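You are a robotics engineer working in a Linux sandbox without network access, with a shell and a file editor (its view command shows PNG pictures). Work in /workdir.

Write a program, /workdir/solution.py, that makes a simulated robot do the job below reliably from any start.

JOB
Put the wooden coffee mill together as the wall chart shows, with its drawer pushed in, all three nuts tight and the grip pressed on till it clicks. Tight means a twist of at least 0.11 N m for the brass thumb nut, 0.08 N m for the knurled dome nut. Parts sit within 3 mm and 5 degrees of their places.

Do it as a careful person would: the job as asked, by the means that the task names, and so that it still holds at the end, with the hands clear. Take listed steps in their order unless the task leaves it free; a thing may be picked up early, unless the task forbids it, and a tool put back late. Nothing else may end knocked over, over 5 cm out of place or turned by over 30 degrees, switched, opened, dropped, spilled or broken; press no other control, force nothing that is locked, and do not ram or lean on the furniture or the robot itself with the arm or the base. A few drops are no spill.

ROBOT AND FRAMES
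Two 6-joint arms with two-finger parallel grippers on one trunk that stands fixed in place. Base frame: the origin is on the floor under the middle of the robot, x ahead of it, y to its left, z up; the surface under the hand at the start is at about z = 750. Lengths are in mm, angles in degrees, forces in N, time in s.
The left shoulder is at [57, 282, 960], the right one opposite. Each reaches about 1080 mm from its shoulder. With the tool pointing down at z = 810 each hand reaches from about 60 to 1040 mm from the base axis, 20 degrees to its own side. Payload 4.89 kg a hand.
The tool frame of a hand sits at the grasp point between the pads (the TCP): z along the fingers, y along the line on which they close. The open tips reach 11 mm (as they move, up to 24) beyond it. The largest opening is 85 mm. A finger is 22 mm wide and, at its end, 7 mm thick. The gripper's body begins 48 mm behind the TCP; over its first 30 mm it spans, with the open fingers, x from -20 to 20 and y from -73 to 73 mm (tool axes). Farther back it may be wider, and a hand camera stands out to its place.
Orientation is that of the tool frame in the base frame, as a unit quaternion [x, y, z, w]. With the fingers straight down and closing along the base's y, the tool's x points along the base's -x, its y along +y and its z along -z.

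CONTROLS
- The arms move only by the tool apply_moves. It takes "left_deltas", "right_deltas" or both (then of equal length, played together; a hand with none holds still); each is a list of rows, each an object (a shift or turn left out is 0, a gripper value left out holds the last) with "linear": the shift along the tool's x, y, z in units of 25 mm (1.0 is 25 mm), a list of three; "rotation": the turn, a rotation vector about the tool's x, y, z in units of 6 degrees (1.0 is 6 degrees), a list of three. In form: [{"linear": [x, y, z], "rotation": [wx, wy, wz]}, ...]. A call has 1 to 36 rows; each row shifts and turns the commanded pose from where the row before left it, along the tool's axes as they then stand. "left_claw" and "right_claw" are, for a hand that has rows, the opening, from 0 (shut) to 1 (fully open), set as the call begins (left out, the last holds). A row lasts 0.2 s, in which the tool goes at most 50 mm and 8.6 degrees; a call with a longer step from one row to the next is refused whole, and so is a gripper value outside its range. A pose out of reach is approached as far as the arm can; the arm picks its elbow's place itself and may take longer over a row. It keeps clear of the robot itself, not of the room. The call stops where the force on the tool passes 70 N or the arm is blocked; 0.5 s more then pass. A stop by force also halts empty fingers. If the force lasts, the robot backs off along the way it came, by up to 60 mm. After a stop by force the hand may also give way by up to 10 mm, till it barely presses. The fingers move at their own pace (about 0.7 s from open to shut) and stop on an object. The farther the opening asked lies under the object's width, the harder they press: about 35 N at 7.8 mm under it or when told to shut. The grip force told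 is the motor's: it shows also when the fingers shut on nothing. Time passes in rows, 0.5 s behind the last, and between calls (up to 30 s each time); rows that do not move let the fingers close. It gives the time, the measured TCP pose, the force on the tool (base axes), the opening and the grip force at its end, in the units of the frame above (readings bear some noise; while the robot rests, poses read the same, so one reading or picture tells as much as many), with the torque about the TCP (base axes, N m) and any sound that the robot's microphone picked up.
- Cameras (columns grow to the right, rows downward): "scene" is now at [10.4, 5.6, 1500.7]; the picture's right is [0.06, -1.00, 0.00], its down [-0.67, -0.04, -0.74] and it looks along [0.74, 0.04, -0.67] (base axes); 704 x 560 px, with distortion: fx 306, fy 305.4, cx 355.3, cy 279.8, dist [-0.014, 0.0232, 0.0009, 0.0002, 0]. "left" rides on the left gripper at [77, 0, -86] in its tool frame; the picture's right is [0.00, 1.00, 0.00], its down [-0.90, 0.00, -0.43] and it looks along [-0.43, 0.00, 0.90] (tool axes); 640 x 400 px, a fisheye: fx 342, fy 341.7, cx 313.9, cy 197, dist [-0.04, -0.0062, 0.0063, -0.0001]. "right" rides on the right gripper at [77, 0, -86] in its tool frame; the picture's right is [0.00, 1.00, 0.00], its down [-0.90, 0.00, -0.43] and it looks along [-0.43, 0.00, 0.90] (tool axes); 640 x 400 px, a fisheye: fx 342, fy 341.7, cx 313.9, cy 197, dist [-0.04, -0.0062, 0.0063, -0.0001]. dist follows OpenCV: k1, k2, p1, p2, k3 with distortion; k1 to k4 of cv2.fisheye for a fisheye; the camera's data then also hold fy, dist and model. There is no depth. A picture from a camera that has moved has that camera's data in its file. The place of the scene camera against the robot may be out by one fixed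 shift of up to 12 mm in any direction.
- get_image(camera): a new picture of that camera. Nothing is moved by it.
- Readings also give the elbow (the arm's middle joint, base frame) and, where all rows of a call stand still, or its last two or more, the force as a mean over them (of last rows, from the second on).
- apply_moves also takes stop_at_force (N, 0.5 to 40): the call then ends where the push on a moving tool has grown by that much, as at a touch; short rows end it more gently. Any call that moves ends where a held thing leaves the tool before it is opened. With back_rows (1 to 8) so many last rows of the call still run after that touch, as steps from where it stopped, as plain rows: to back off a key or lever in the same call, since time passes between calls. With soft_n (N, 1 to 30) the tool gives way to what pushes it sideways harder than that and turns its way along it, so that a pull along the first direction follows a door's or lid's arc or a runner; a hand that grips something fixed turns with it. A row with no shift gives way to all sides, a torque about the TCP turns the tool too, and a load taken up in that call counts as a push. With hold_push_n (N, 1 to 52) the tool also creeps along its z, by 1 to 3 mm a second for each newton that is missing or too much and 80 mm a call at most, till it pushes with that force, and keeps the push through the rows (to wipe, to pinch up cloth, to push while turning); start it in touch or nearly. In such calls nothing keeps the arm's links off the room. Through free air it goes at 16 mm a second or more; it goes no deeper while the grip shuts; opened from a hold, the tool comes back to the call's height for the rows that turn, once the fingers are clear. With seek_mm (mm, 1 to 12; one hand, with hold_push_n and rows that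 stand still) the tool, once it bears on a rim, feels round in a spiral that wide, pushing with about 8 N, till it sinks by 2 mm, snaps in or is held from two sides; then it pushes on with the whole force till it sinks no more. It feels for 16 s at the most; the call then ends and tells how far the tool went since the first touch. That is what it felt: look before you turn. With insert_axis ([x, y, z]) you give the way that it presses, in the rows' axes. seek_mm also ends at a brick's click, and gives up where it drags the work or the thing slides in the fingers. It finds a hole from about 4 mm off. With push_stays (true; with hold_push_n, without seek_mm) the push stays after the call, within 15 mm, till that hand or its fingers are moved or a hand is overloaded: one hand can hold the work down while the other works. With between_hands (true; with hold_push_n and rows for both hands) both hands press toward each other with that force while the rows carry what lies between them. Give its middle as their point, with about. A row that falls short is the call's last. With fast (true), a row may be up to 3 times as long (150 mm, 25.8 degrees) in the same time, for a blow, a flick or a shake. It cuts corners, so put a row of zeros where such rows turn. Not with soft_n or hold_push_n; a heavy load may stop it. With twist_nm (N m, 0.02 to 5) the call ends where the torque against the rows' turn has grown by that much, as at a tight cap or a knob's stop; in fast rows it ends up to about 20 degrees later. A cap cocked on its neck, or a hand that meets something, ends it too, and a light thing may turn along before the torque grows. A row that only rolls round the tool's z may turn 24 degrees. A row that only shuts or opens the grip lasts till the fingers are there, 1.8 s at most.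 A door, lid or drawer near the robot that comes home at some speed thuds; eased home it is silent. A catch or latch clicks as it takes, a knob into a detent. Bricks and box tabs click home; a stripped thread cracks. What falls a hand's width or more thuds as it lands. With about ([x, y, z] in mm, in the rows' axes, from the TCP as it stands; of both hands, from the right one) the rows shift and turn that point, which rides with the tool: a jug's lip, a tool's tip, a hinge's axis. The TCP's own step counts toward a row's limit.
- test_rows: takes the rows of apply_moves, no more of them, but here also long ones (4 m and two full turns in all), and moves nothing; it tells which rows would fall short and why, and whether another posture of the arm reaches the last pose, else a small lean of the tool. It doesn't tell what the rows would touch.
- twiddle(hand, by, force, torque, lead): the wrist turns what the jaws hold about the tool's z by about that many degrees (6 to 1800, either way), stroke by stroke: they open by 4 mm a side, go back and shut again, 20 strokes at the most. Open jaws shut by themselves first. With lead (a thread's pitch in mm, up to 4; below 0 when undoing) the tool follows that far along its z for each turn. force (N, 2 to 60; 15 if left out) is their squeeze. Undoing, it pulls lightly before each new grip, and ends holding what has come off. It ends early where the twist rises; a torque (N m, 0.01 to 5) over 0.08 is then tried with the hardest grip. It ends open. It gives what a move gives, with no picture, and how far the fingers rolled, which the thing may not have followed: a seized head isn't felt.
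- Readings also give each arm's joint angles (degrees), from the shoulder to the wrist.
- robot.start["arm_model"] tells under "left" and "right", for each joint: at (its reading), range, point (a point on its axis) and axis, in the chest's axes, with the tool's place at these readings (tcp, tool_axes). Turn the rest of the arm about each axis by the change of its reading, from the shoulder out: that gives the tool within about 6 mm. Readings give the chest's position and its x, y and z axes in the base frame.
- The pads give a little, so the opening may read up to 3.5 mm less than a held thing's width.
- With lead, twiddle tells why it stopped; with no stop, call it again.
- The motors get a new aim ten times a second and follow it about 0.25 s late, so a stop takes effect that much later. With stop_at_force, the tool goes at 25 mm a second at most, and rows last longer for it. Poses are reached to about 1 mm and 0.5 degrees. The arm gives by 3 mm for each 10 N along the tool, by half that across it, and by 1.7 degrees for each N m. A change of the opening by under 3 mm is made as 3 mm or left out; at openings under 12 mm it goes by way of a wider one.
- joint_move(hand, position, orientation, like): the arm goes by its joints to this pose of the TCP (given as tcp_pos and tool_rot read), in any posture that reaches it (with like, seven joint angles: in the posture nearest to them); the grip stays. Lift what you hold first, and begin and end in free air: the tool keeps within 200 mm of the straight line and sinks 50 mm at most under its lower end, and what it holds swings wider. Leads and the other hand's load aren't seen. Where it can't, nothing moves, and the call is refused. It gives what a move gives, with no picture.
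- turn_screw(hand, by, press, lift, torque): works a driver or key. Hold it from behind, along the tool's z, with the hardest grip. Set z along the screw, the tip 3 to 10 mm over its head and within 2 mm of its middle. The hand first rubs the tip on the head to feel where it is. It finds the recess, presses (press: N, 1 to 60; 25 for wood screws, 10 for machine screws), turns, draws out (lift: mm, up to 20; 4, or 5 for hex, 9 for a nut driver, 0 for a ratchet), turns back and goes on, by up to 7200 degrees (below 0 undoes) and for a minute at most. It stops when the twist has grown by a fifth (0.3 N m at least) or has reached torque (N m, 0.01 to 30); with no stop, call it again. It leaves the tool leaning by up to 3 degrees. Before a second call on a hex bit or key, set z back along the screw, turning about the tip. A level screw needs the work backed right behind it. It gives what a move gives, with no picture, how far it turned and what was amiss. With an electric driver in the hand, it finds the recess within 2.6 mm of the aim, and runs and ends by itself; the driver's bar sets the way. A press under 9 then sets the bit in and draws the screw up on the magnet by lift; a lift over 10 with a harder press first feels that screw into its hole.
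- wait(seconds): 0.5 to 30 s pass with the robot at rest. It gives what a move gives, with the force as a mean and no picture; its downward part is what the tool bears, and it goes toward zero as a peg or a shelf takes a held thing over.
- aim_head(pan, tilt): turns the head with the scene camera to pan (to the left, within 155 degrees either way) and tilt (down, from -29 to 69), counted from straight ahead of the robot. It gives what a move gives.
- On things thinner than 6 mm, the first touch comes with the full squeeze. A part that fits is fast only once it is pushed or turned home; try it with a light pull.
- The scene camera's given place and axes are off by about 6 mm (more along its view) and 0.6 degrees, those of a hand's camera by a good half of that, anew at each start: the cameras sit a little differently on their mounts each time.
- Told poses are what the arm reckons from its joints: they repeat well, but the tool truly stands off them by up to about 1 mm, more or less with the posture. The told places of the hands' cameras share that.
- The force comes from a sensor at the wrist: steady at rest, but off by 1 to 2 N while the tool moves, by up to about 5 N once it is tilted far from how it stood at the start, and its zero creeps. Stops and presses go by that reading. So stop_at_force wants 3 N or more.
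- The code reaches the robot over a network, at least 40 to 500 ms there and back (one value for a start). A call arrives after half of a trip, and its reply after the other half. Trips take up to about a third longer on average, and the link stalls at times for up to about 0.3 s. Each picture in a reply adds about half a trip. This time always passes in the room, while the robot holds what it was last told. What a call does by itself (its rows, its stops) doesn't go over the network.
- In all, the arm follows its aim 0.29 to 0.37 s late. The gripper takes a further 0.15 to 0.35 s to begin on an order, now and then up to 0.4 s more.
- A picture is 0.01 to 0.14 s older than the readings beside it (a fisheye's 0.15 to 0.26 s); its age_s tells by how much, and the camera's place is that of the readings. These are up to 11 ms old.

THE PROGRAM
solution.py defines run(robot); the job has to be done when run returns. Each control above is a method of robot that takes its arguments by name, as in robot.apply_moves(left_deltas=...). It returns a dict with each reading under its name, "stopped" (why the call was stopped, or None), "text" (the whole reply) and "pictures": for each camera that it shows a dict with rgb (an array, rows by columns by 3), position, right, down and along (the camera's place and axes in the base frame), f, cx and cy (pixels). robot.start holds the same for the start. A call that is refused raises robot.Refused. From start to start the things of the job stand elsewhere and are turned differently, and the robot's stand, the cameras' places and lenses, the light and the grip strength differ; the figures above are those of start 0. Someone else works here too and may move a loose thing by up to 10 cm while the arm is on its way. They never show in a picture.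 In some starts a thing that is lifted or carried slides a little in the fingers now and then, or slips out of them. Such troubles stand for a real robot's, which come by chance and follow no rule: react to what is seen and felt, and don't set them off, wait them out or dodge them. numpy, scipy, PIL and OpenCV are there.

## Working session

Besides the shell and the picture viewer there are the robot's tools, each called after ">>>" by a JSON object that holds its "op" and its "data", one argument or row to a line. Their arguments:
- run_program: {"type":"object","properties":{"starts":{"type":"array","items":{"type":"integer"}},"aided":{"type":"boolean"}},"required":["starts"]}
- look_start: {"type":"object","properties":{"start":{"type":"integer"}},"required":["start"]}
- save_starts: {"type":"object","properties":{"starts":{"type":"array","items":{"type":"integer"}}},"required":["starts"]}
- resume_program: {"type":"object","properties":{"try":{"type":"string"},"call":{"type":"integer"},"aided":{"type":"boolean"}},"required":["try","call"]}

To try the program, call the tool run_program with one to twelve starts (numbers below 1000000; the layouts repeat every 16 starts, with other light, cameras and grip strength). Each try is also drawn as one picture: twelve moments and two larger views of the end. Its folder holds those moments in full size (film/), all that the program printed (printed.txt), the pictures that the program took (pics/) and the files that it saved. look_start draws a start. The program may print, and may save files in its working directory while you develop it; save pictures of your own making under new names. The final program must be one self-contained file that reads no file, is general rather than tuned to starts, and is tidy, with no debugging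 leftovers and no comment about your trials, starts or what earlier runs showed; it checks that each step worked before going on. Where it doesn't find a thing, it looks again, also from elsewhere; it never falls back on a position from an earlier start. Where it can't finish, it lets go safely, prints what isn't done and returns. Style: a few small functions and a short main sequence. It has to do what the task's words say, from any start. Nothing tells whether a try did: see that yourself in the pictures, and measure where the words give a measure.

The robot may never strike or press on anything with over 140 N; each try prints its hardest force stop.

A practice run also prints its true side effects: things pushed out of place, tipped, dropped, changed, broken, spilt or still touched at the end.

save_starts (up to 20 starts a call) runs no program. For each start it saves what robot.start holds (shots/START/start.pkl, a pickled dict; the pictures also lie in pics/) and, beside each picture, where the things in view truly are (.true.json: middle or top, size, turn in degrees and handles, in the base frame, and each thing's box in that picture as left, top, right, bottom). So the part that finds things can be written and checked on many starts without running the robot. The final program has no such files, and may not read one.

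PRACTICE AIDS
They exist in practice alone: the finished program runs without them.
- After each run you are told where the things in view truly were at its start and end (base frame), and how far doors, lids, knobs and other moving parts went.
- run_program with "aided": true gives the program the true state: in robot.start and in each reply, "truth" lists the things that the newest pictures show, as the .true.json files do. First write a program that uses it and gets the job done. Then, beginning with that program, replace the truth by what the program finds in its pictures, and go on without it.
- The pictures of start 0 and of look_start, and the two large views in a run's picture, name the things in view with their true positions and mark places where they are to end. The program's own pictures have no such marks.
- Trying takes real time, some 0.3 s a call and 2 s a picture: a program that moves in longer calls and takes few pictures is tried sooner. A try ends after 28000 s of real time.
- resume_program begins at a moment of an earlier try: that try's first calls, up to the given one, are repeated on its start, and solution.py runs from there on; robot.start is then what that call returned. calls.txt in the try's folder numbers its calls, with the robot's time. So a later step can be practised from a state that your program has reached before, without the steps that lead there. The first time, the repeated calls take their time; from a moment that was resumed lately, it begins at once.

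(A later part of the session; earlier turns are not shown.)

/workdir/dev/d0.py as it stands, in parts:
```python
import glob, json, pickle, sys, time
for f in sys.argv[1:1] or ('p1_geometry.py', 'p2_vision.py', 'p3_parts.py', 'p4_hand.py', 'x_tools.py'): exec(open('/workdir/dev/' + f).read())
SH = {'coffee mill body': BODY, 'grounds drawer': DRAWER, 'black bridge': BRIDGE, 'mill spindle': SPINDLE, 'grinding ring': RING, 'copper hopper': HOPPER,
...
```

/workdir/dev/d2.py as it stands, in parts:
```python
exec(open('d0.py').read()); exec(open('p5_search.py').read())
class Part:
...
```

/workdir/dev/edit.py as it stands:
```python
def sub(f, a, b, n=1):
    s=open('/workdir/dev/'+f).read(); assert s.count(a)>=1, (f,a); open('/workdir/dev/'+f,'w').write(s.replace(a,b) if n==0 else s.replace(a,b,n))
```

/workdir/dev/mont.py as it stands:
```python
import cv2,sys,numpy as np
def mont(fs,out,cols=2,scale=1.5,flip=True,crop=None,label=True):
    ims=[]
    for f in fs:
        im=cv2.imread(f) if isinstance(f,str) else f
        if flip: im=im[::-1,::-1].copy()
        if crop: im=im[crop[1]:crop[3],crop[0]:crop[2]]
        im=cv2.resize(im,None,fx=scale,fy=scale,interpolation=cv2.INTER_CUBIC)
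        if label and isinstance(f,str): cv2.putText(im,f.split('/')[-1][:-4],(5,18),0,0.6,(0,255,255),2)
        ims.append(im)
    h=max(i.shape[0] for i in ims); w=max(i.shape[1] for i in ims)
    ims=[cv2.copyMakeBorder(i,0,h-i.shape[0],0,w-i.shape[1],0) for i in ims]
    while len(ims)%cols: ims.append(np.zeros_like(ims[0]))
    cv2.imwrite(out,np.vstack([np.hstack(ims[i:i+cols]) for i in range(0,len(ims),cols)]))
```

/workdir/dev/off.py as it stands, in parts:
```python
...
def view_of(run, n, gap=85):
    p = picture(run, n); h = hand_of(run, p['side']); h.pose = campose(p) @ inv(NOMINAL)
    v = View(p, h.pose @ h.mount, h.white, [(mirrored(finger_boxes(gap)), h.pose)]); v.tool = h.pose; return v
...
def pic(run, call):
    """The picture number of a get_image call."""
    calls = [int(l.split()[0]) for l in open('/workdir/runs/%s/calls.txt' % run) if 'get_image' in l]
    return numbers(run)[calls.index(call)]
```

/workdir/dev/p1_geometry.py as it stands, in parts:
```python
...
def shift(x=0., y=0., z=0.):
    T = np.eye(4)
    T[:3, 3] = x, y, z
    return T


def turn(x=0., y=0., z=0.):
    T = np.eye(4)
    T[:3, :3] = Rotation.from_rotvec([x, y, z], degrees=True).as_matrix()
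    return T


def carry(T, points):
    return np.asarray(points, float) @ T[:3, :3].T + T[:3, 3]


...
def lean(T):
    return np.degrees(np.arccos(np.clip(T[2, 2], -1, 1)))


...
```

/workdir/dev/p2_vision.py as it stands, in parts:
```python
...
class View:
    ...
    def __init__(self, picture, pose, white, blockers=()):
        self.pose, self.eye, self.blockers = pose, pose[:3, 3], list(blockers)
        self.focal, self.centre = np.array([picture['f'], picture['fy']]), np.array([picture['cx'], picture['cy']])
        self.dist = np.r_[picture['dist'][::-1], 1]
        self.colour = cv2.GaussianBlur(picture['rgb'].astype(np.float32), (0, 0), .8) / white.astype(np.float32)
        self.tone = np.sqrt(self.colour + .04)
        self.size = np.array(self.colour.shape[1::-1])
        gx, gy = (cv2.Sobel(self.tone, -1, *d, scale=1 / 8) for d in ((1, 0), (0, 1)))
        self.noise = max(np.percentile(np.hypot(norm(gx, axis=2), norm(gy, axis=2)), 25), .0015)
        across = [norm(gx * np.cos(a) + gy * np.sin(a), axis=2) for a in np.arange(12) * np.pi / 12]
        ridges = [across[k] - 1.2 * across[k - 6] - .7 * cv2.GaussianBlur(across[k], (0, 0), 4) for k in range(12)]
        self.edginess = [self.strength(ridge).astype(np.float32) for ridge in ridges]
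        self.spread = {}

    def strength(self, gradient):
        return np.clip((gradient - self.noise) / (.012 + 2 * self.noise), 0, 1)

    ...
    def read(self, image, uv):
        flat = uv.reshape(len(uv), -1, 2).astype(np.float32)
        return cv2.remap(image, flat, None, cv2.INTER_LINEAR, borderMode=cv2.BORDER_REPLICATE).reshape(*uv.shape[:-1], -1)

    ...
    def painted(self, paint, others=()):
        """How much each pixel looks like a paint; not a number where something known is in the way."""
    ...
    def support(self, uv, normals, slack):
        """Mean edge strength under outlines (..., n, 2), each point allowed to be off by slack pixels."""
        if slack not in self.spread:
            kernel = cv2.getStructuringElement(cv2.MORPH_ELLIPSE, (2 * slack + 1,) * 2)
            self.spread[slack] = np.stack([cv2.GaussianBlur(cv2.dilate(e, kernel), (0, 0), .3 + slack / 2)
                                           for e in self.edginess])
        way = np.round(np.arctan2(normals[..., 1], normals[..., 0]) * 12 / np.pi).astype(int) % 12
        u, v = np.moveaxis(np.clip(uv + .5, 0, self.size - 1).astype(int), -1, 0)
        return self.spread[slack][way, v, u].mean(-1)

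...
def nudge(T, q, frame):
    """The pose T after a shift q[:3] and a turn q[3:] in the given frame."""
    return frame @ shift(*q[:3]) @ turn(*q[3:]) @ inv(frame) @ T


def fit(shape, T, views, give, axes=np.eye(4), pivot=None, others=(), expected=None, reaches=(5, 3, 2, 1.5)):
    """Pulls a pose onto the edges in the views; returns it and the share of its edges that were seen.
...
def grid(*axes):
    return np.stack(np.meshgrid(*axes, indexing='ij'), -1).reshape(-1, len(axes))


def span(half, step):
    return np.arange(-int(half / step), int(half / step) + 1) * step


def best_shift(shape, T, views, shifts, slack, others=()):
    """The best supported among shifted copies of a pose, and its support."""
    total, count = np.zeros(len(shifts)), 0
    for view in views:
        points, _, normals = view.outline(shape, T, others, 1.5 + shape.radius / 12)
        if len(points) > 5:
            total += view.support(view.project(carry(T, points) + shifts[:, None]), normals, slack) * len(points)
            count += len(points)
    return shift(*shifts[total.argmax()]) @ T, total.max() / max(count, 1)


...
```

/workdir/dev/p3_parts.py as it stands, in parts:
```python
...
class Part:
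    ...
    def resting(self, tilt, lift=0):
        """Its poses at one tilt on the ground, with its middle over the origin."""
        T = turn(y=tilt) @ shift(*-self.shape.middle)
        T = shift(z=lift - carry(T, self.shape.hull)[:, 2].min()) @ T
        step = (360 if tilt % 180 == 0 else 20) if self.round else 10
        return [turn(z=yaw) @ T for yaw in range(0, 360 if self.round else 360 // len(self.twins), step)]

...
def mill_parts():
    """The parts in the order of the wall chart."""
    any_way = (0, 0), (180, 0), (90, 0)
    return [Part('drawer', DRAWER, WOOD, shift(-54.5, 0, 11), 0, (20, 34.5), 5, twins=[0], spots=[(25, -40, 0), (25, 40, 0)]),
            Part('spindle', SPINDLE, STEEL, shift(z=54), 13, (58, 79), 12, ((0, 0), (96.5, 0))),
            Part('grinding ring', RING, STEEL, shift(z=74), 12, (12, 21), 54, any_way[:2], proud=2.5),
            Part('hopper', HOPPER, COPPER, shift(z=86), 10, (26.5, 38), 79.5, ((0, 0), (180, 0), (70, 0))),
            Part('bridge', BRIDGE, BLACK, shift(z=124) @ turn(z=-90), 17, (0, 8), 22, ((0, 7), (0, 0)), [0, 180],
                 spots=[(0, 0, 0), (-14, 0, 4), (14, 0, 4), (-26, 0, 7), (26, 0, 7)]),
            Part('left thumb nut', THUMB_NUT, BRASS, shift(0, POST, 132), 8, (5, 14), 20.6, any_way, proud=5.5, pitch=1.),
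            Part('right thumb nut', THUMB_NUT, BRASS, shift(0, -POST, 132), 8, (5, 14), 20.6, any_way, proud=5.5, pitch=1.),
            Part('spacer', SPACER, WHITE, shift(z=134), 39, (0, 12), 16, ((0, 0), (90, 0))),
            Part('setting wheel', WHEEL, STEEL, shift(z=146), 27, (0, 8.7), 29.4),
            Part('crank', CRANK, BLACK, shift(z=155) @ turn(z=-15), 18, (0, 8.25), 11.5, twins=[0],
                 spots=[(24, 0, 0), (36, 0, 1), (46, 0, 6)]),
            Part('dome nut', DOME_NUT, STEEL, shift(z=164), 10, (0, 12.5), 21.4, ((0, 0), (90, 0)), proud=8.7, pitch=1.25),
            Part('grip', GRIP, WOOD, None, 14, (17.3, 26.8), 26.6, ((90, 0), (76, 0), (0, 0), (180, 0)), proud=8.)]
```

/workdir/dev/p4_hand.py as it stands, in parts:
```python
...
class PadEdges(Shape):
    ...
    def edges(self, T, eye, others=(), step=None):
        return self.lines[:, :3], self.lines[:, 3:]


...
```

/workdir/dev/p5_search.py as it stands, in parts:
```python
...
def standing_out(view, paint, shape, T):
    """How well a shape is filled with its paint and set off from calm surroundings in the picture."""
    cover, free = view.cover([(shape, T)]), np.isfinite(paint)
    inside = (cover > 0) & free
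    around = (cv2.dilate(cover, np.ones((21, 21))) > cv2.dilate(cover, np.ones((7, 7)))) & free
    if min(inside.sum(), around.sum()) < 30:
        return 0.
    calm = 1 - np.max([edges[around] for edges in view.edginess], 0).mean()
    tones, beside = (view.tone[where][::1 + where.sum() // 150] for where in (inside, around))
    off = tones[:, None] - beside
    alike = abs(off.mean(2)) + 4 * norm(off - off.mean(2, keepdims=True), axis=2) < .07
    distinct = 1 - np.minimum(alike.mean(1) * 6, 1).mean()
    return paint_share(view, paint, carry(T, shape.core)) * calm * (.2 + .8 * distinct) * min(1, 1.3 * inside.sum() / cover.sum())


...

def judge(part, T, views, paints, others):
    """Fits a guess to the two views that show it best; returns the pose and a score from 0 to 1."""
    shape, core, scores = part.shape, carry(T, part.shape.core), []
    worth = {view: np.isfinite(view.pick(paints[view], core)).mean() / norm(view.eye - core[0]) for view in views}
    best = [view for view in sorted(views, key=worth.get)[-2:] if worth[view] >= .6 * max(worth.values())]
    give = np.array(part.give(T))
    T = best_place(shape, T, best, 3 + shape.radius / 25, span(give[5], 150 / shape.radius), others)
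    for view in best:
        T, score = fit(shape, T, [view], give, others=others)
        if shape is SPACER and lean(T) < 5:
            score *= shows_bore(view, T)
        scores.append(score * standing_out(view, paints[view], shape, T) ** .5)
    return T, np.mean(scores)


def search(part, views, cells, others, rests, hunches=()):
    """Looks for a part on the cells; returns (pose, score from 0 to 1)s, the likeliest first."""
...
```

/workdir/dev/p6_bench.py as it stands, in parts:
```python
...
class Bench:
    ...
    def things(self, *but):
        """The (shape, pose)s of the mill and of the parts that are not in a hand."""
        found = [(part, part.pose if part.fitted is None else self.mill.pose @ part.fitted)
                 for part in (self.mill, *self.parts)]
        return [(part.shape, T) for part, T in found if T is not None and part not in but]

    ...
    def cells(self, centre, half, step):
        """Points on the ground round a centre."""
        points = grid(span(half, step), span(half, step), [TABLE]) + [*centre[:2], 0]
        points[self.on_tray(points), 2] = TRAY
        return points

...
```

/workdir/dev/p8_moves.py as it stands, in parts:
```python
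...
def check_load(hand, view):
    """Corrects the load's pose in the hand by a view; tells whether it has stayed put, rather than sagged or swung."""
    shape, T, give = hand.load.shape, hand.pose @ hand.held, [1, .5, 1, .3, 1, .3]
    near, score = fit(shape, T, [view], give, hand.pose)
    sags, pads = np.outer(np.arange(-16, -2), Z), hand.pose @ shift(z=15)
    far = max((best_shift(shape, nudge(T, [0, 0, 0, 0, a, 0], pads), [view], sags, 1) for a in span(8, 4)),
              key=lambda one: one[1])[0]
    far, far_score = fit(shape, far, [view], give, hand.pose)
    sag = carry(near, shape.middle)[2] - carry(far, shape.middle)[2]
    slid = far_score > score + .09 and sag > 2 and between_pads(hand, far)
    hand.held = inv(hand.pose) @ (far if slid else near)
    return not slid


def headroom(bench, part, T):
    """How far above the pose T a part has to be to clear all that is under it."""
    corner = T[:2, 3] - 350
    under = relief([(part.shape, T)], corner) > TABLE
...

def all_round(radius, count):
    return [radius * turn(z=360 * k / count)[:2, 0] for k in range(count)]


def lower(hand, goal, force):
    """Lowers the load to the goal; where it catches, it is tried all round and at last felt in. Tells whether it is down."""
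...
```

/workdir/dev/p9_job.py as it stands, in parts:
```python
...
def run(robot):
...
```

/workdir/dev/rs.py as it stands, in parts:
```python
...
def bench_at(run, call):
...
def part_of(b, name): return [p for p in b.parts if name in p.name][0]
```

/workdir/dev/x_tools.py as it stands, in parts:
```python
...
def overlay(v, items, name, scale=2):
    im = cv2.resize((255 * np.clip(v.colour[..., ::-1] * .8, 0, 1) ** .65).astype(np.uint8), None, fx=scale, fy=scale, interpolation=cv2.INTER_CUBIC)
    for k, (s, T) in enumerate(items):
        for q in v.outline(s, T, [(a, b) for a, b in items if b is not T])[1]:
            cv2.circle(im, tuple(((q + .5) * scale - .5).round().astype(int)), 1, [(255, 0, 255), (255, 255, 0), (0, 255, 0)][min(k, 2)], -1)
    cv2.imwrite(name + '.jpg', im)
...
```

View /tmp/m.png

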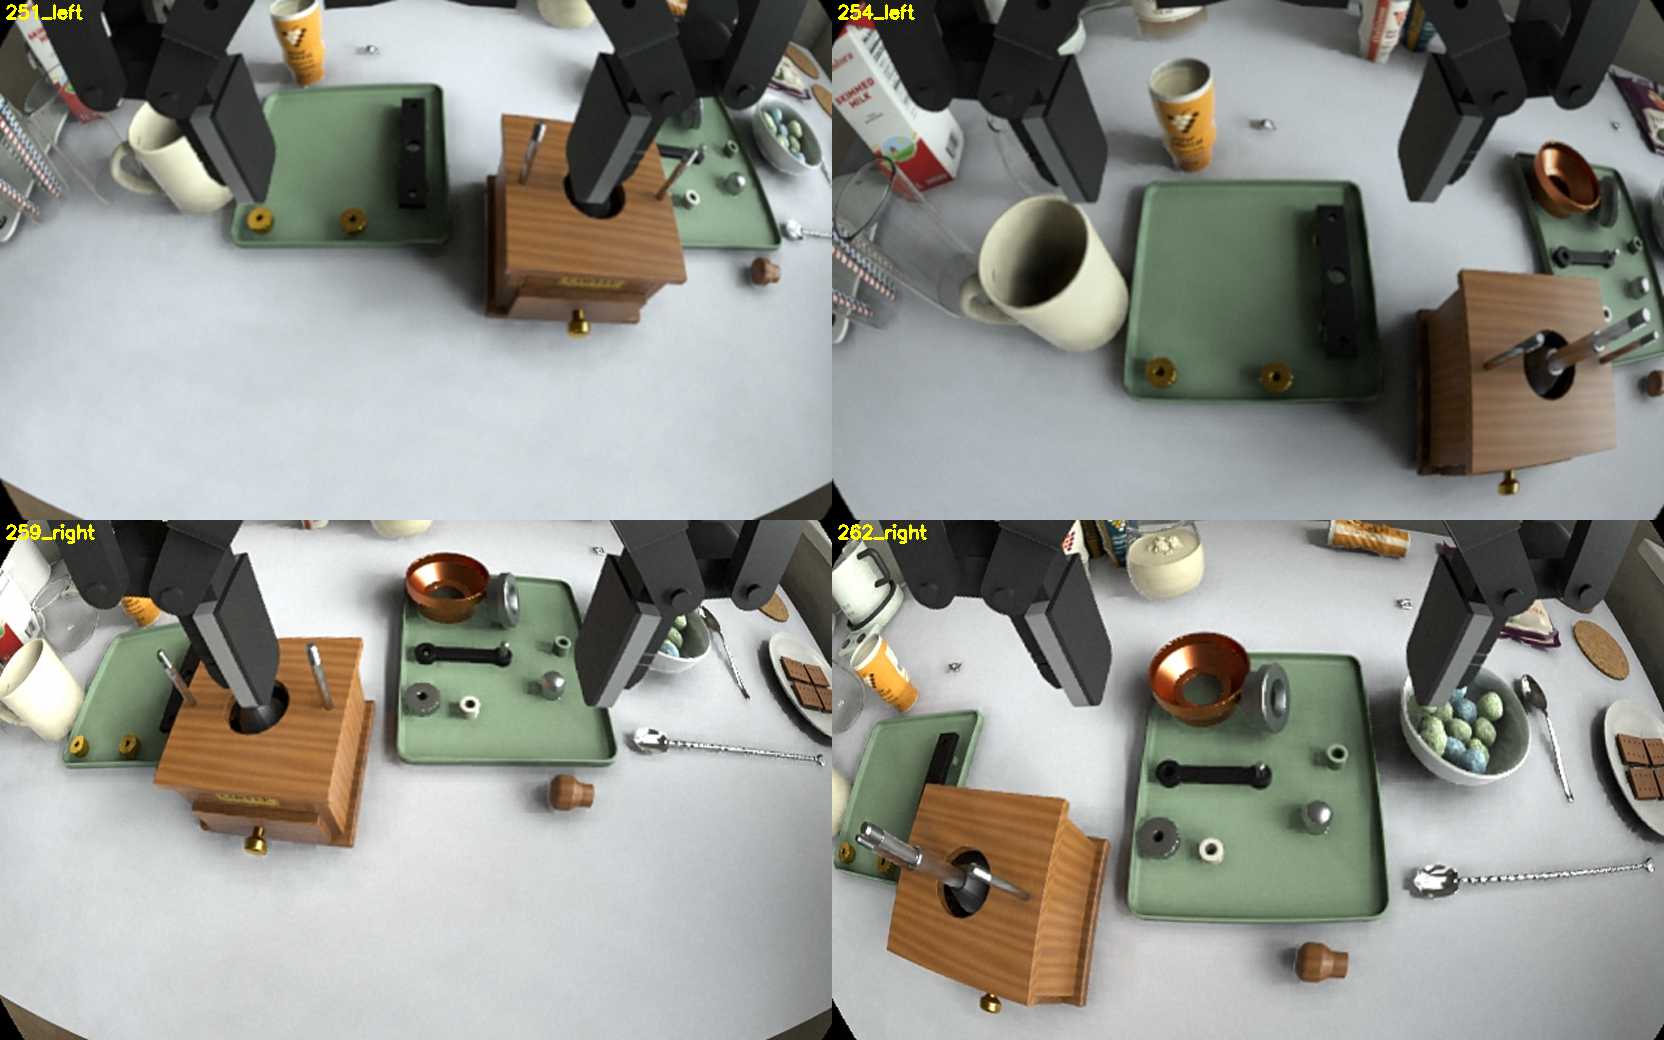

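```bash
cd /workdir/dev; python3 - <<'E'
from edit import sub
# memory
sub('p2_vision.py', "self.edginess = [self.strength(ridge).astype(np.float32) for ridge in ridges]", "self.edginess = [(255 * self.strength(ridge)).astype(np.uint8) for ridge in ridges]")
sub('p2_vision.py', "return self.spread[slack][way, v, u].mean(-1)", "return self.spread[slack][way, v, u].mean(-1) / 255")
sub('p5_search.py', "calm = 1 - np.max([edges[around] for edges in view.edginess], 0).mean()", "calm = 1 - np.max([edges[around] for edges in view.edginess], 0).mean() / 255")
sub('p8_moves.py', '''def all_round(radius, count):
    return [radius * turn(z=360 * k / count)[:2, 0] for k in range(count)]


''', '')
sub('p2_vision.py', '''def best_shift(''', '''def all_round(radius, count):
    return [radius * turn(z=360 * k / count)[:2, 0] for k in range(count)]


def best_shift(''')
sub('p2_vision.py', '''               key=lambda one: one[1])[0]
''', '''               key=lambda one: one[1])[0]


def best_lean(shape, T, views, others):
    """The best supported among the poses that lean from a resting one, or lie on top of something."""
    middle, ground = shift(*carry(T, shape.middle)), carry(T, shape.hull)[:, 2].min()
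    leaning = [nudge(T, [0, 0, 0, x, y, 0], middle) for x, y in [(0, 0), *all_round(10, 6), *all_round(22, 10)]]
    poses = [shift(z=ground + lift - carry(T, shape.hull)[:, 2].min()) @ T for T in leaning for lift in (0, 8)]
    shifts = grid(span(10, 1.5), span(10, 1.5), [0])
    return max((best_shift(shape, T, views, shifts, 2, others) for T in poses), key=lambda one: one[1])[0]
''')
sub('p5_search.py', '''def judge(part, T, views, paints, others):''', '''def judge(part, T, views, paints, others, askew=False):''')
sub('p5_search.py', '''    for view in best:
        T, score = fit(''', '''    if askew:
        T, give = best_lean(shape, T, best, others), [4, 4, 3, 8, 8, 8]
    for view in best:
        T, score = fit(''')
sub('p3_parts.py', "54, any_way[:2], proud=2.5)", "54, ((0, 0), (180, 0), (63.5, 0), (90, 0)), proud=2.5)")
E
cat > t1.py <<'E'
exec(open('/workdir/dev/rs.py').read())
def test(run, name, calls, centre, half, step, truth, gap=85):
    b = bench_at(run, calls[0]); part = part_of(b, name); views = [view_of(run, pic(run, c), gap) for c in calls]
    t0 = time.time(); rests = [T for lie in part.lies for T in part.resting(*lie)]; others = b.things(part)
    found = search(part, views, b.cells(np.array(centre), half, step), others, rests); t1 = time.time()
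    paints = {v: v.painted(part.paint, others) for v in views}; best = None
    print(run, name, calls, 'truth', truth, 'search %.1fs' % (t1 - t0))
    for T, s in found[:5]:
        if T is None: continue
        t1 = time.time(); U, u = judge(part, T, views, paints, others, True)
        print('   flat %.2f' % s, carry(T, part.shape.middle) - truth[:3], 'tilt %.0f' % lean(T), ' askew %.2f' % u, carry(U, part.shape.middle) - truth[:3], 'tilt %.0f' % lean(U), '%.1fs' % (time.time() - t1))
        if best is None or u > best[0]: best = u, U
    if best: overlay(views[-1], [(part.shape, best[1])], '/tmp/t_%s_%d' % (run[-3:], calls[-1]))
if __name__ == '__main__':
    test('029_start200', 'hopper', [246, 249], (857, -44), 60, 2.5, np.array([856.8, -44, 776, 14]))
    test('029_start200', 'hopper', [243], (860, -43), 8, 1.5, np.array([856.8, -44, 776, 14]))
    test('029_start202', 'ring', [224, 227], (800, -61), 130, 2.5, np.array([818, -61, 779, 70]))
    test('029_start205', 'ring', [131, 133], (790, -46), 130, 2.5, np.array([787.8, -46, 773, 0]))
    test('029_start205', 'ring', [128], (793, -42), 8, 1.5, np.array([787.8, -46, 773, 0]), 63)
    test('029_start207', 'drawer', [107, 109], (800, 100), 130, 2.5, np.array([805, 97, 784, 10]))
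    test('029_start207', 'drawer', [104], (805, 97), 8, 1.5, np.array([805, 97, 784, 10]), 14)
E
python3 t1.py; grep "find spindle" ../runs/029_start203/log.txt | head -8 | cut -c1-220
```

```text
029_start200 hopper [246, 249] truth [856.8 -44.  776.   14. ] search 1.8s
   flat 0.34 [ 4.4 -0.2 -7. ] tilt 0  askew 0.49 [ 0.9  1.5 -0.4] tilt 15 0.8s
   flat 0.34 [ 4.4 -0.3 -7. ] tilt 0  askew 0.49 [ 0.9  1.5 -0.5] tilt 15 0.9s
   flat 0.23 [13.3  4.2  8.7] tilt 73  askew 0.23 [13.3  5.   8.1] tilt 72 0.9s
   flat 0.22 [ 8.9 11.   8.6] tilt 68  askew 0.22 [3.4 5.2 8.2] tilt 56 0.9s
   flat 0.21 [3.1 4.7 8.5] tilt 65  askew 0.25 [11.4  8.2  8. ] tilt 69 0.9s
029_start200 hopper [243] truth [856.8 -44.  776.   14. ] search 0.4s
   flat 0.26 [ 4.8  1.4 -7. ] tilt 0  askew 0.58 [1.3 1.3 0.4] tilt 14 0.5s
   flat 0.20 [8.9 6.2 8.3] tilt 71  askew 0.22 [6.4 5.4 8.8] tilt 77 0.5s
029_start202 ring [224, 227] truth [818 -61 779  70] search 9.9s
   flat 0.55 [-0.7 -0.5 -1.9] tilt 71  askew 0.56 [ 1.6 -0.6 -4.4] tilt 70 0.4s
   flat 0.30 [-144.8   98.9   -5.7] tilt 69  askew 0.26 [-143.   101.2    4.5] tilt 82 0.7s
   flat 0.28 [-120.1  114.2   -2.2] tilt 96  askew 0.32 [-132.3  103.2   -0.9] tilt 98 0.6s
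   flat 0.28 [  93.4 -130.2   -2. ] tilt 90  askew 0.26 [  81.9 -124.5    6.1] tilt 90 0.2s
   flat 0.23 [-131.3  113.1   -2. ] tilt 95  askew 0.32 [-137.3  103.8   -3.2] tilt 95 0.6s
029_start205 ring [131, 133] truth [787.8 -46.  773.    0. ] search 9.0s
   flat 0.40 [ 6.7  2.1 -8.5] tilt 0  askew 0.44 [1.4 0.9 0.1] tilt 3 0.5s
   flat 0.39 [ 6.5  2.1 -8.5] tilt 0  askew 0.43 [1.2 0.9 0.2] tilt 3 0.5s
   flat 0.37 [ 6.6  2.  -8.5] tilt 0  askew 0.39 [ 2.6  0.8 -1.5] tilt 4 0.4s
   flat 0.29 [5.8 0.9 4.5] tilt 67  askew 0.29 [4.9 0.9 2.4] tilt 43 0.5s
   flat 0.28 [6.  0.6 4.5] tilt 69  askew 0.28 [4.4 0.4 3.9] tilt 44 0.5s
029_start205 ring [128] truth [787.8 -46.  773.    0. ] search 0.4s
   flat 0.26 [ 4.8  9.8 -8.5] tilt 0  askew 0.55 [ 1.2  0.6 -0.5] tilt 2 0.2s
   flat 0.19 [0.5 0.5 4.5] tilt 62  askew 0.17 [-0.3 -7.2 13.3] tilt 62 0.3s
   flat 0.18 [3.1 8.7 4.1] tilt 63  askew 0.19 [3.  7.  3.1] tilt 52 0.2s
029_start207 drawer [107, 109] truth [805  97 784  10] search 9.1s
   flat 0.35 [ 16.  -19.1 -10.8] tilt 0  askew 0.38 [  5.9 -18.6   8. ] tilt 10 1.2s
   flat 0.35 [  1.9  -0.6 -10.8] tilt 0  askew 0.61 [-0.6 -0.9 -0.8] tilt 10 1.2s
   flat 0.34 [  1.9  -0.6 -10.8] tilt 0  askew 0.61 [-0.7 -0.9 -0.7] tilt 10 1.2s
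   flat 0.29 [ 13.3 -16.6 -10.8] tilt 0  askew 0.38 [  7.5 -18.8   2.2] tilt 4 1.2s
   flat 0.29 [ 13.4 -16.4 -10.8] tilt 0  askew 0.32 [  6.5 -17.7   1.9] tilt 10 1.2s
029_start207 drawer [104] truth [805  97 784  10] search 1.2s
   flat 0.22 [  1.1  -6.2 -10.8] tilt 0  askew 0.26 [-3.3 -3.  -2.9] tilt 0 0.6s
   flat 0.21 [ -4.3  -9.6 -10.8] tilt 0  askew 0.27 [-3.5 -3.1 -3. ] tilt 0 0.5s
   flat 0.21 [ -4.3  -9.6 -10.8] tilt 0  askew 0.26 [-3.5 -3.  -2.9] tilt 0 0.5s
   flat 0.18 [  5.2  -3.5 -10.8] tilt 0  askew 0.31 [ 7.   3.7 -0.1] tilt 3 0.5s
#23 t38   find spindle True need 0.4 [0.42, 0.25, 0.25, 0.23] [ 724.4 -215.2  754. ][0. 0. 0.] ERR [-2.6 -0.2  0.5] (true z754.0 yaw -90.0 tilt 0)
#95 t208   find spindle True need 0.25 [0.56, 0.48, 0.0] [ 726.2 -216.1  754. ][0. 0. 0.] ERR [-0.7 -1.1  0.5] (true z754.0 yaw -90.0 tilt 0)
#108 t237   find spindle False need 0.4 [0.39, 0.27, 0.26, 0.2] [580.8  80.  764.8][-64.9  76.7  60.8] ERR [-40.6 231.6  -7.4] (true z744.0 yaw -142.0 tilt 93)
#111 t244   find spindle False need 0.4 [0.29, 0.26, 0.19, 0.18] [586.8  78.4 765.2][-70.2  74.2  65.3] ERR [-41.2 230.6  -7.5] (true z744.0 yaw -142.0 tilt 93)
#124 t274   find spindle False need 0.25 [0.42, 0.37, 0.35, 0.35] [ 619.5 -256.6  769.2][ 76.   75.2 -65.2] ERR [ -12.  -222.5   -7.7] (true z744.0 yaw -142.0 tilt 93)
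#129 t311   find spindle False need 0.4 [0.37, 0.34, 0.29, 0.21] [581.8  79.7 767.5][-66.3  78.8  59.2] ERR [-39.1 231.   -7.3] (true z744.0 yaw -142.0 tilt 93)
#132 t323   find spindle False need 0.4 [0.37, 0.34, 0.29, 0.2] [581.8  79.7 767.5][-66.3  78.8  59.2] ERR [-39.1 231.   -7.3] (true z744.0 yaw -142.0 tilt 93)
#148 t356   find spindle False need 0.25 [0.39, 0.36, 0.35, 0.34] [ 624.4 -264.7  764.2][ 74.8  69.8 -70.6] ERR [ -10.7 -230.9   -7.4] (true z744.0 yaw -142.0 tilt 93)
```

```bash
cd /workdir/dev; python3 - <<'E'
exec(open('/workdir/dev/rs.py').read())
from mont import mont
run='029_start203'
calls=[int(l.split()[0]) for l in open('/workdir/runs/%s/calls.txt'%run) if 'get_image' in l]
print([c for c in calls if 100<c<160])
b=bench_at(run,108); print(b.mill.pose[:3,3])
fs=[glob.glob('/workdir/runs/%s/pics/%03d_[lr]*.png'%(run,pic(run,c)))[0] for c in calls if 106<c<125]
mont(fs,'/tmp/m.png',2,1.2)
E
grep -n "DROP\|spindle" ../runs/029_start203/log.txt | cut -c1-200 | tail -22
```

```text
[106, 108, 111, 114, 117, 121, 124, 126, 129, 132, 137, 140, 145, 148, 150, 153, 156, 158]
[579.2  17.1 750. ]
44:#124 t274   find spindle False need 0.25 [0.42, 0.37, 0.35, 0.35] [ 619.5 -256.6  769.2][ 76.   75.2 -65.2] ERR [ -12.  -222.5   -7.7] (true z744.0 yaw -142.0 tilt 93)
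45:#124 t274 MISHAP the spindle is nowhere to be seen | last fit 0.44
47:#126 t307   seated spindle False False 0.30 [-2.4 -0.6 -0.6][-0.1  1.9 -0. ] ERR [-52.3 110.4  95.5] (true z744.0 yaw -142.0 tilt 93)
48:#129 t311   find spindle False need 0.4 [0.37, 0.34, 0.29, 0.21] [581.8  79.7 767.5][-66.3  78.8  59.2] ERR [-39.1 231.   -7.3] (true z744.0 yaw -142.0 tilt 93)
49:#132 t323   find spindle False need 0.4 [0.37, 0.34, 0.29, 0.2] [581.8  79.7 767.5][-66.3  78.8  59.2] ERR [-39.1 231.   -7.3] (true z744.0 yaw -142.0 tilt 93)
50:#148 t356   find spindle False need 0.25 [0.39, 0.36, 0.35, 0.34] [ 624.4 -264.7  764.2][ 74.8  69.8 -70.6] ERR [ -10.7 -230.9   -7.4] (true z744.0 yaw -142.0 tilt 93)
51:#148 t356 MISHAP the spindle is nowhere to be seen | last fit 0.47
53:#150 t389   seated spindle False False 0.24 [-0.3  0.7  6.5][0.6 0.2 0. ] ERR [-52.2 110.2  95.5] (true z744.0 yaw -142.0 tilt 93)
54:#153 t393   find spindle True need 0.4 [0.4, 0.34, 0.32, 0.19] [576.9  93.7 766.1][-63.1  79.   57.6] ERR [-41.  244.5  -7.3] (true z744.0 yaw -142.0 tilt 93)
55:#153 t393   plan spindle left inf
56:#153 t393   plan spindle left inf
57:#153 t393   plan spindle left inf
58:#153 t393 MISHAP there is no way to take the spindle | last fit 0.39
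59:#156 t403   find spindle False need 0.4 [0.2, 0.17, 0.06, 0.0] [636.7  72.7 764.7][-128.7    6.2  120.1] ERR [-53.4 171.5  -7.5] (true z744.0 yaw -142.0 tilt 93)
60:#158 t410   find spindle False need 0.4 [0.32, 0.18, 0.14, 0.12] [592.7  65.8 763.2][-69.8  71.9  67.3] ERR [-36.8 218.2  -7.3] (true z744.0 yaw -142.0 tilt 93)
61:#169 t437   find spindle False need 0.25 [0.41, 0.38, 0.37, 0.34] [ 614.7 -255.4  770. ][ 73.   77.8 -62.1] ERR [ -12.5 -221.    -7.6] (true z744.0 yaw -142.0 tilt 93)
62:#169 t437 MISHAP the spindle is nowhere to be seen | last fit 0.29
63:#172 t474   find spindle False need 0.4 [0.21, 0.19, 0.08, 0.01] [638.   74.1 761.3][-125.5    5.3  124.1] ERR [-52.2 172.1  -7.4] (true z744.0 yaw -142.0 tilt 93)
64:#174 t481   find spindle False need 0.4 [0.34, 0.31, 0.2, 0.19] [642.6 118.4 761.5][ 67.5  71.3 -66.6] ERR [ 14.8 152.   -7.3] (true z744.0 yaw -142.0 tilt 93)
65:#185 t507   find spindle False need 0.25 [0.38, 0.37, 0.36, 0.35] [ 615.4 -255.3  768.5][ 73.6  75.9 -64.3] ERR [ -13.8 -221.3   -7.6] (true z744.0 yaw -142.0 tilt 93)
66:#185 t507 MISHAP the spindle is nowhere to be seen | last fit 0.57
67:#185 t507 MISHAP giving up on the spindle | last fit 0.57
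```

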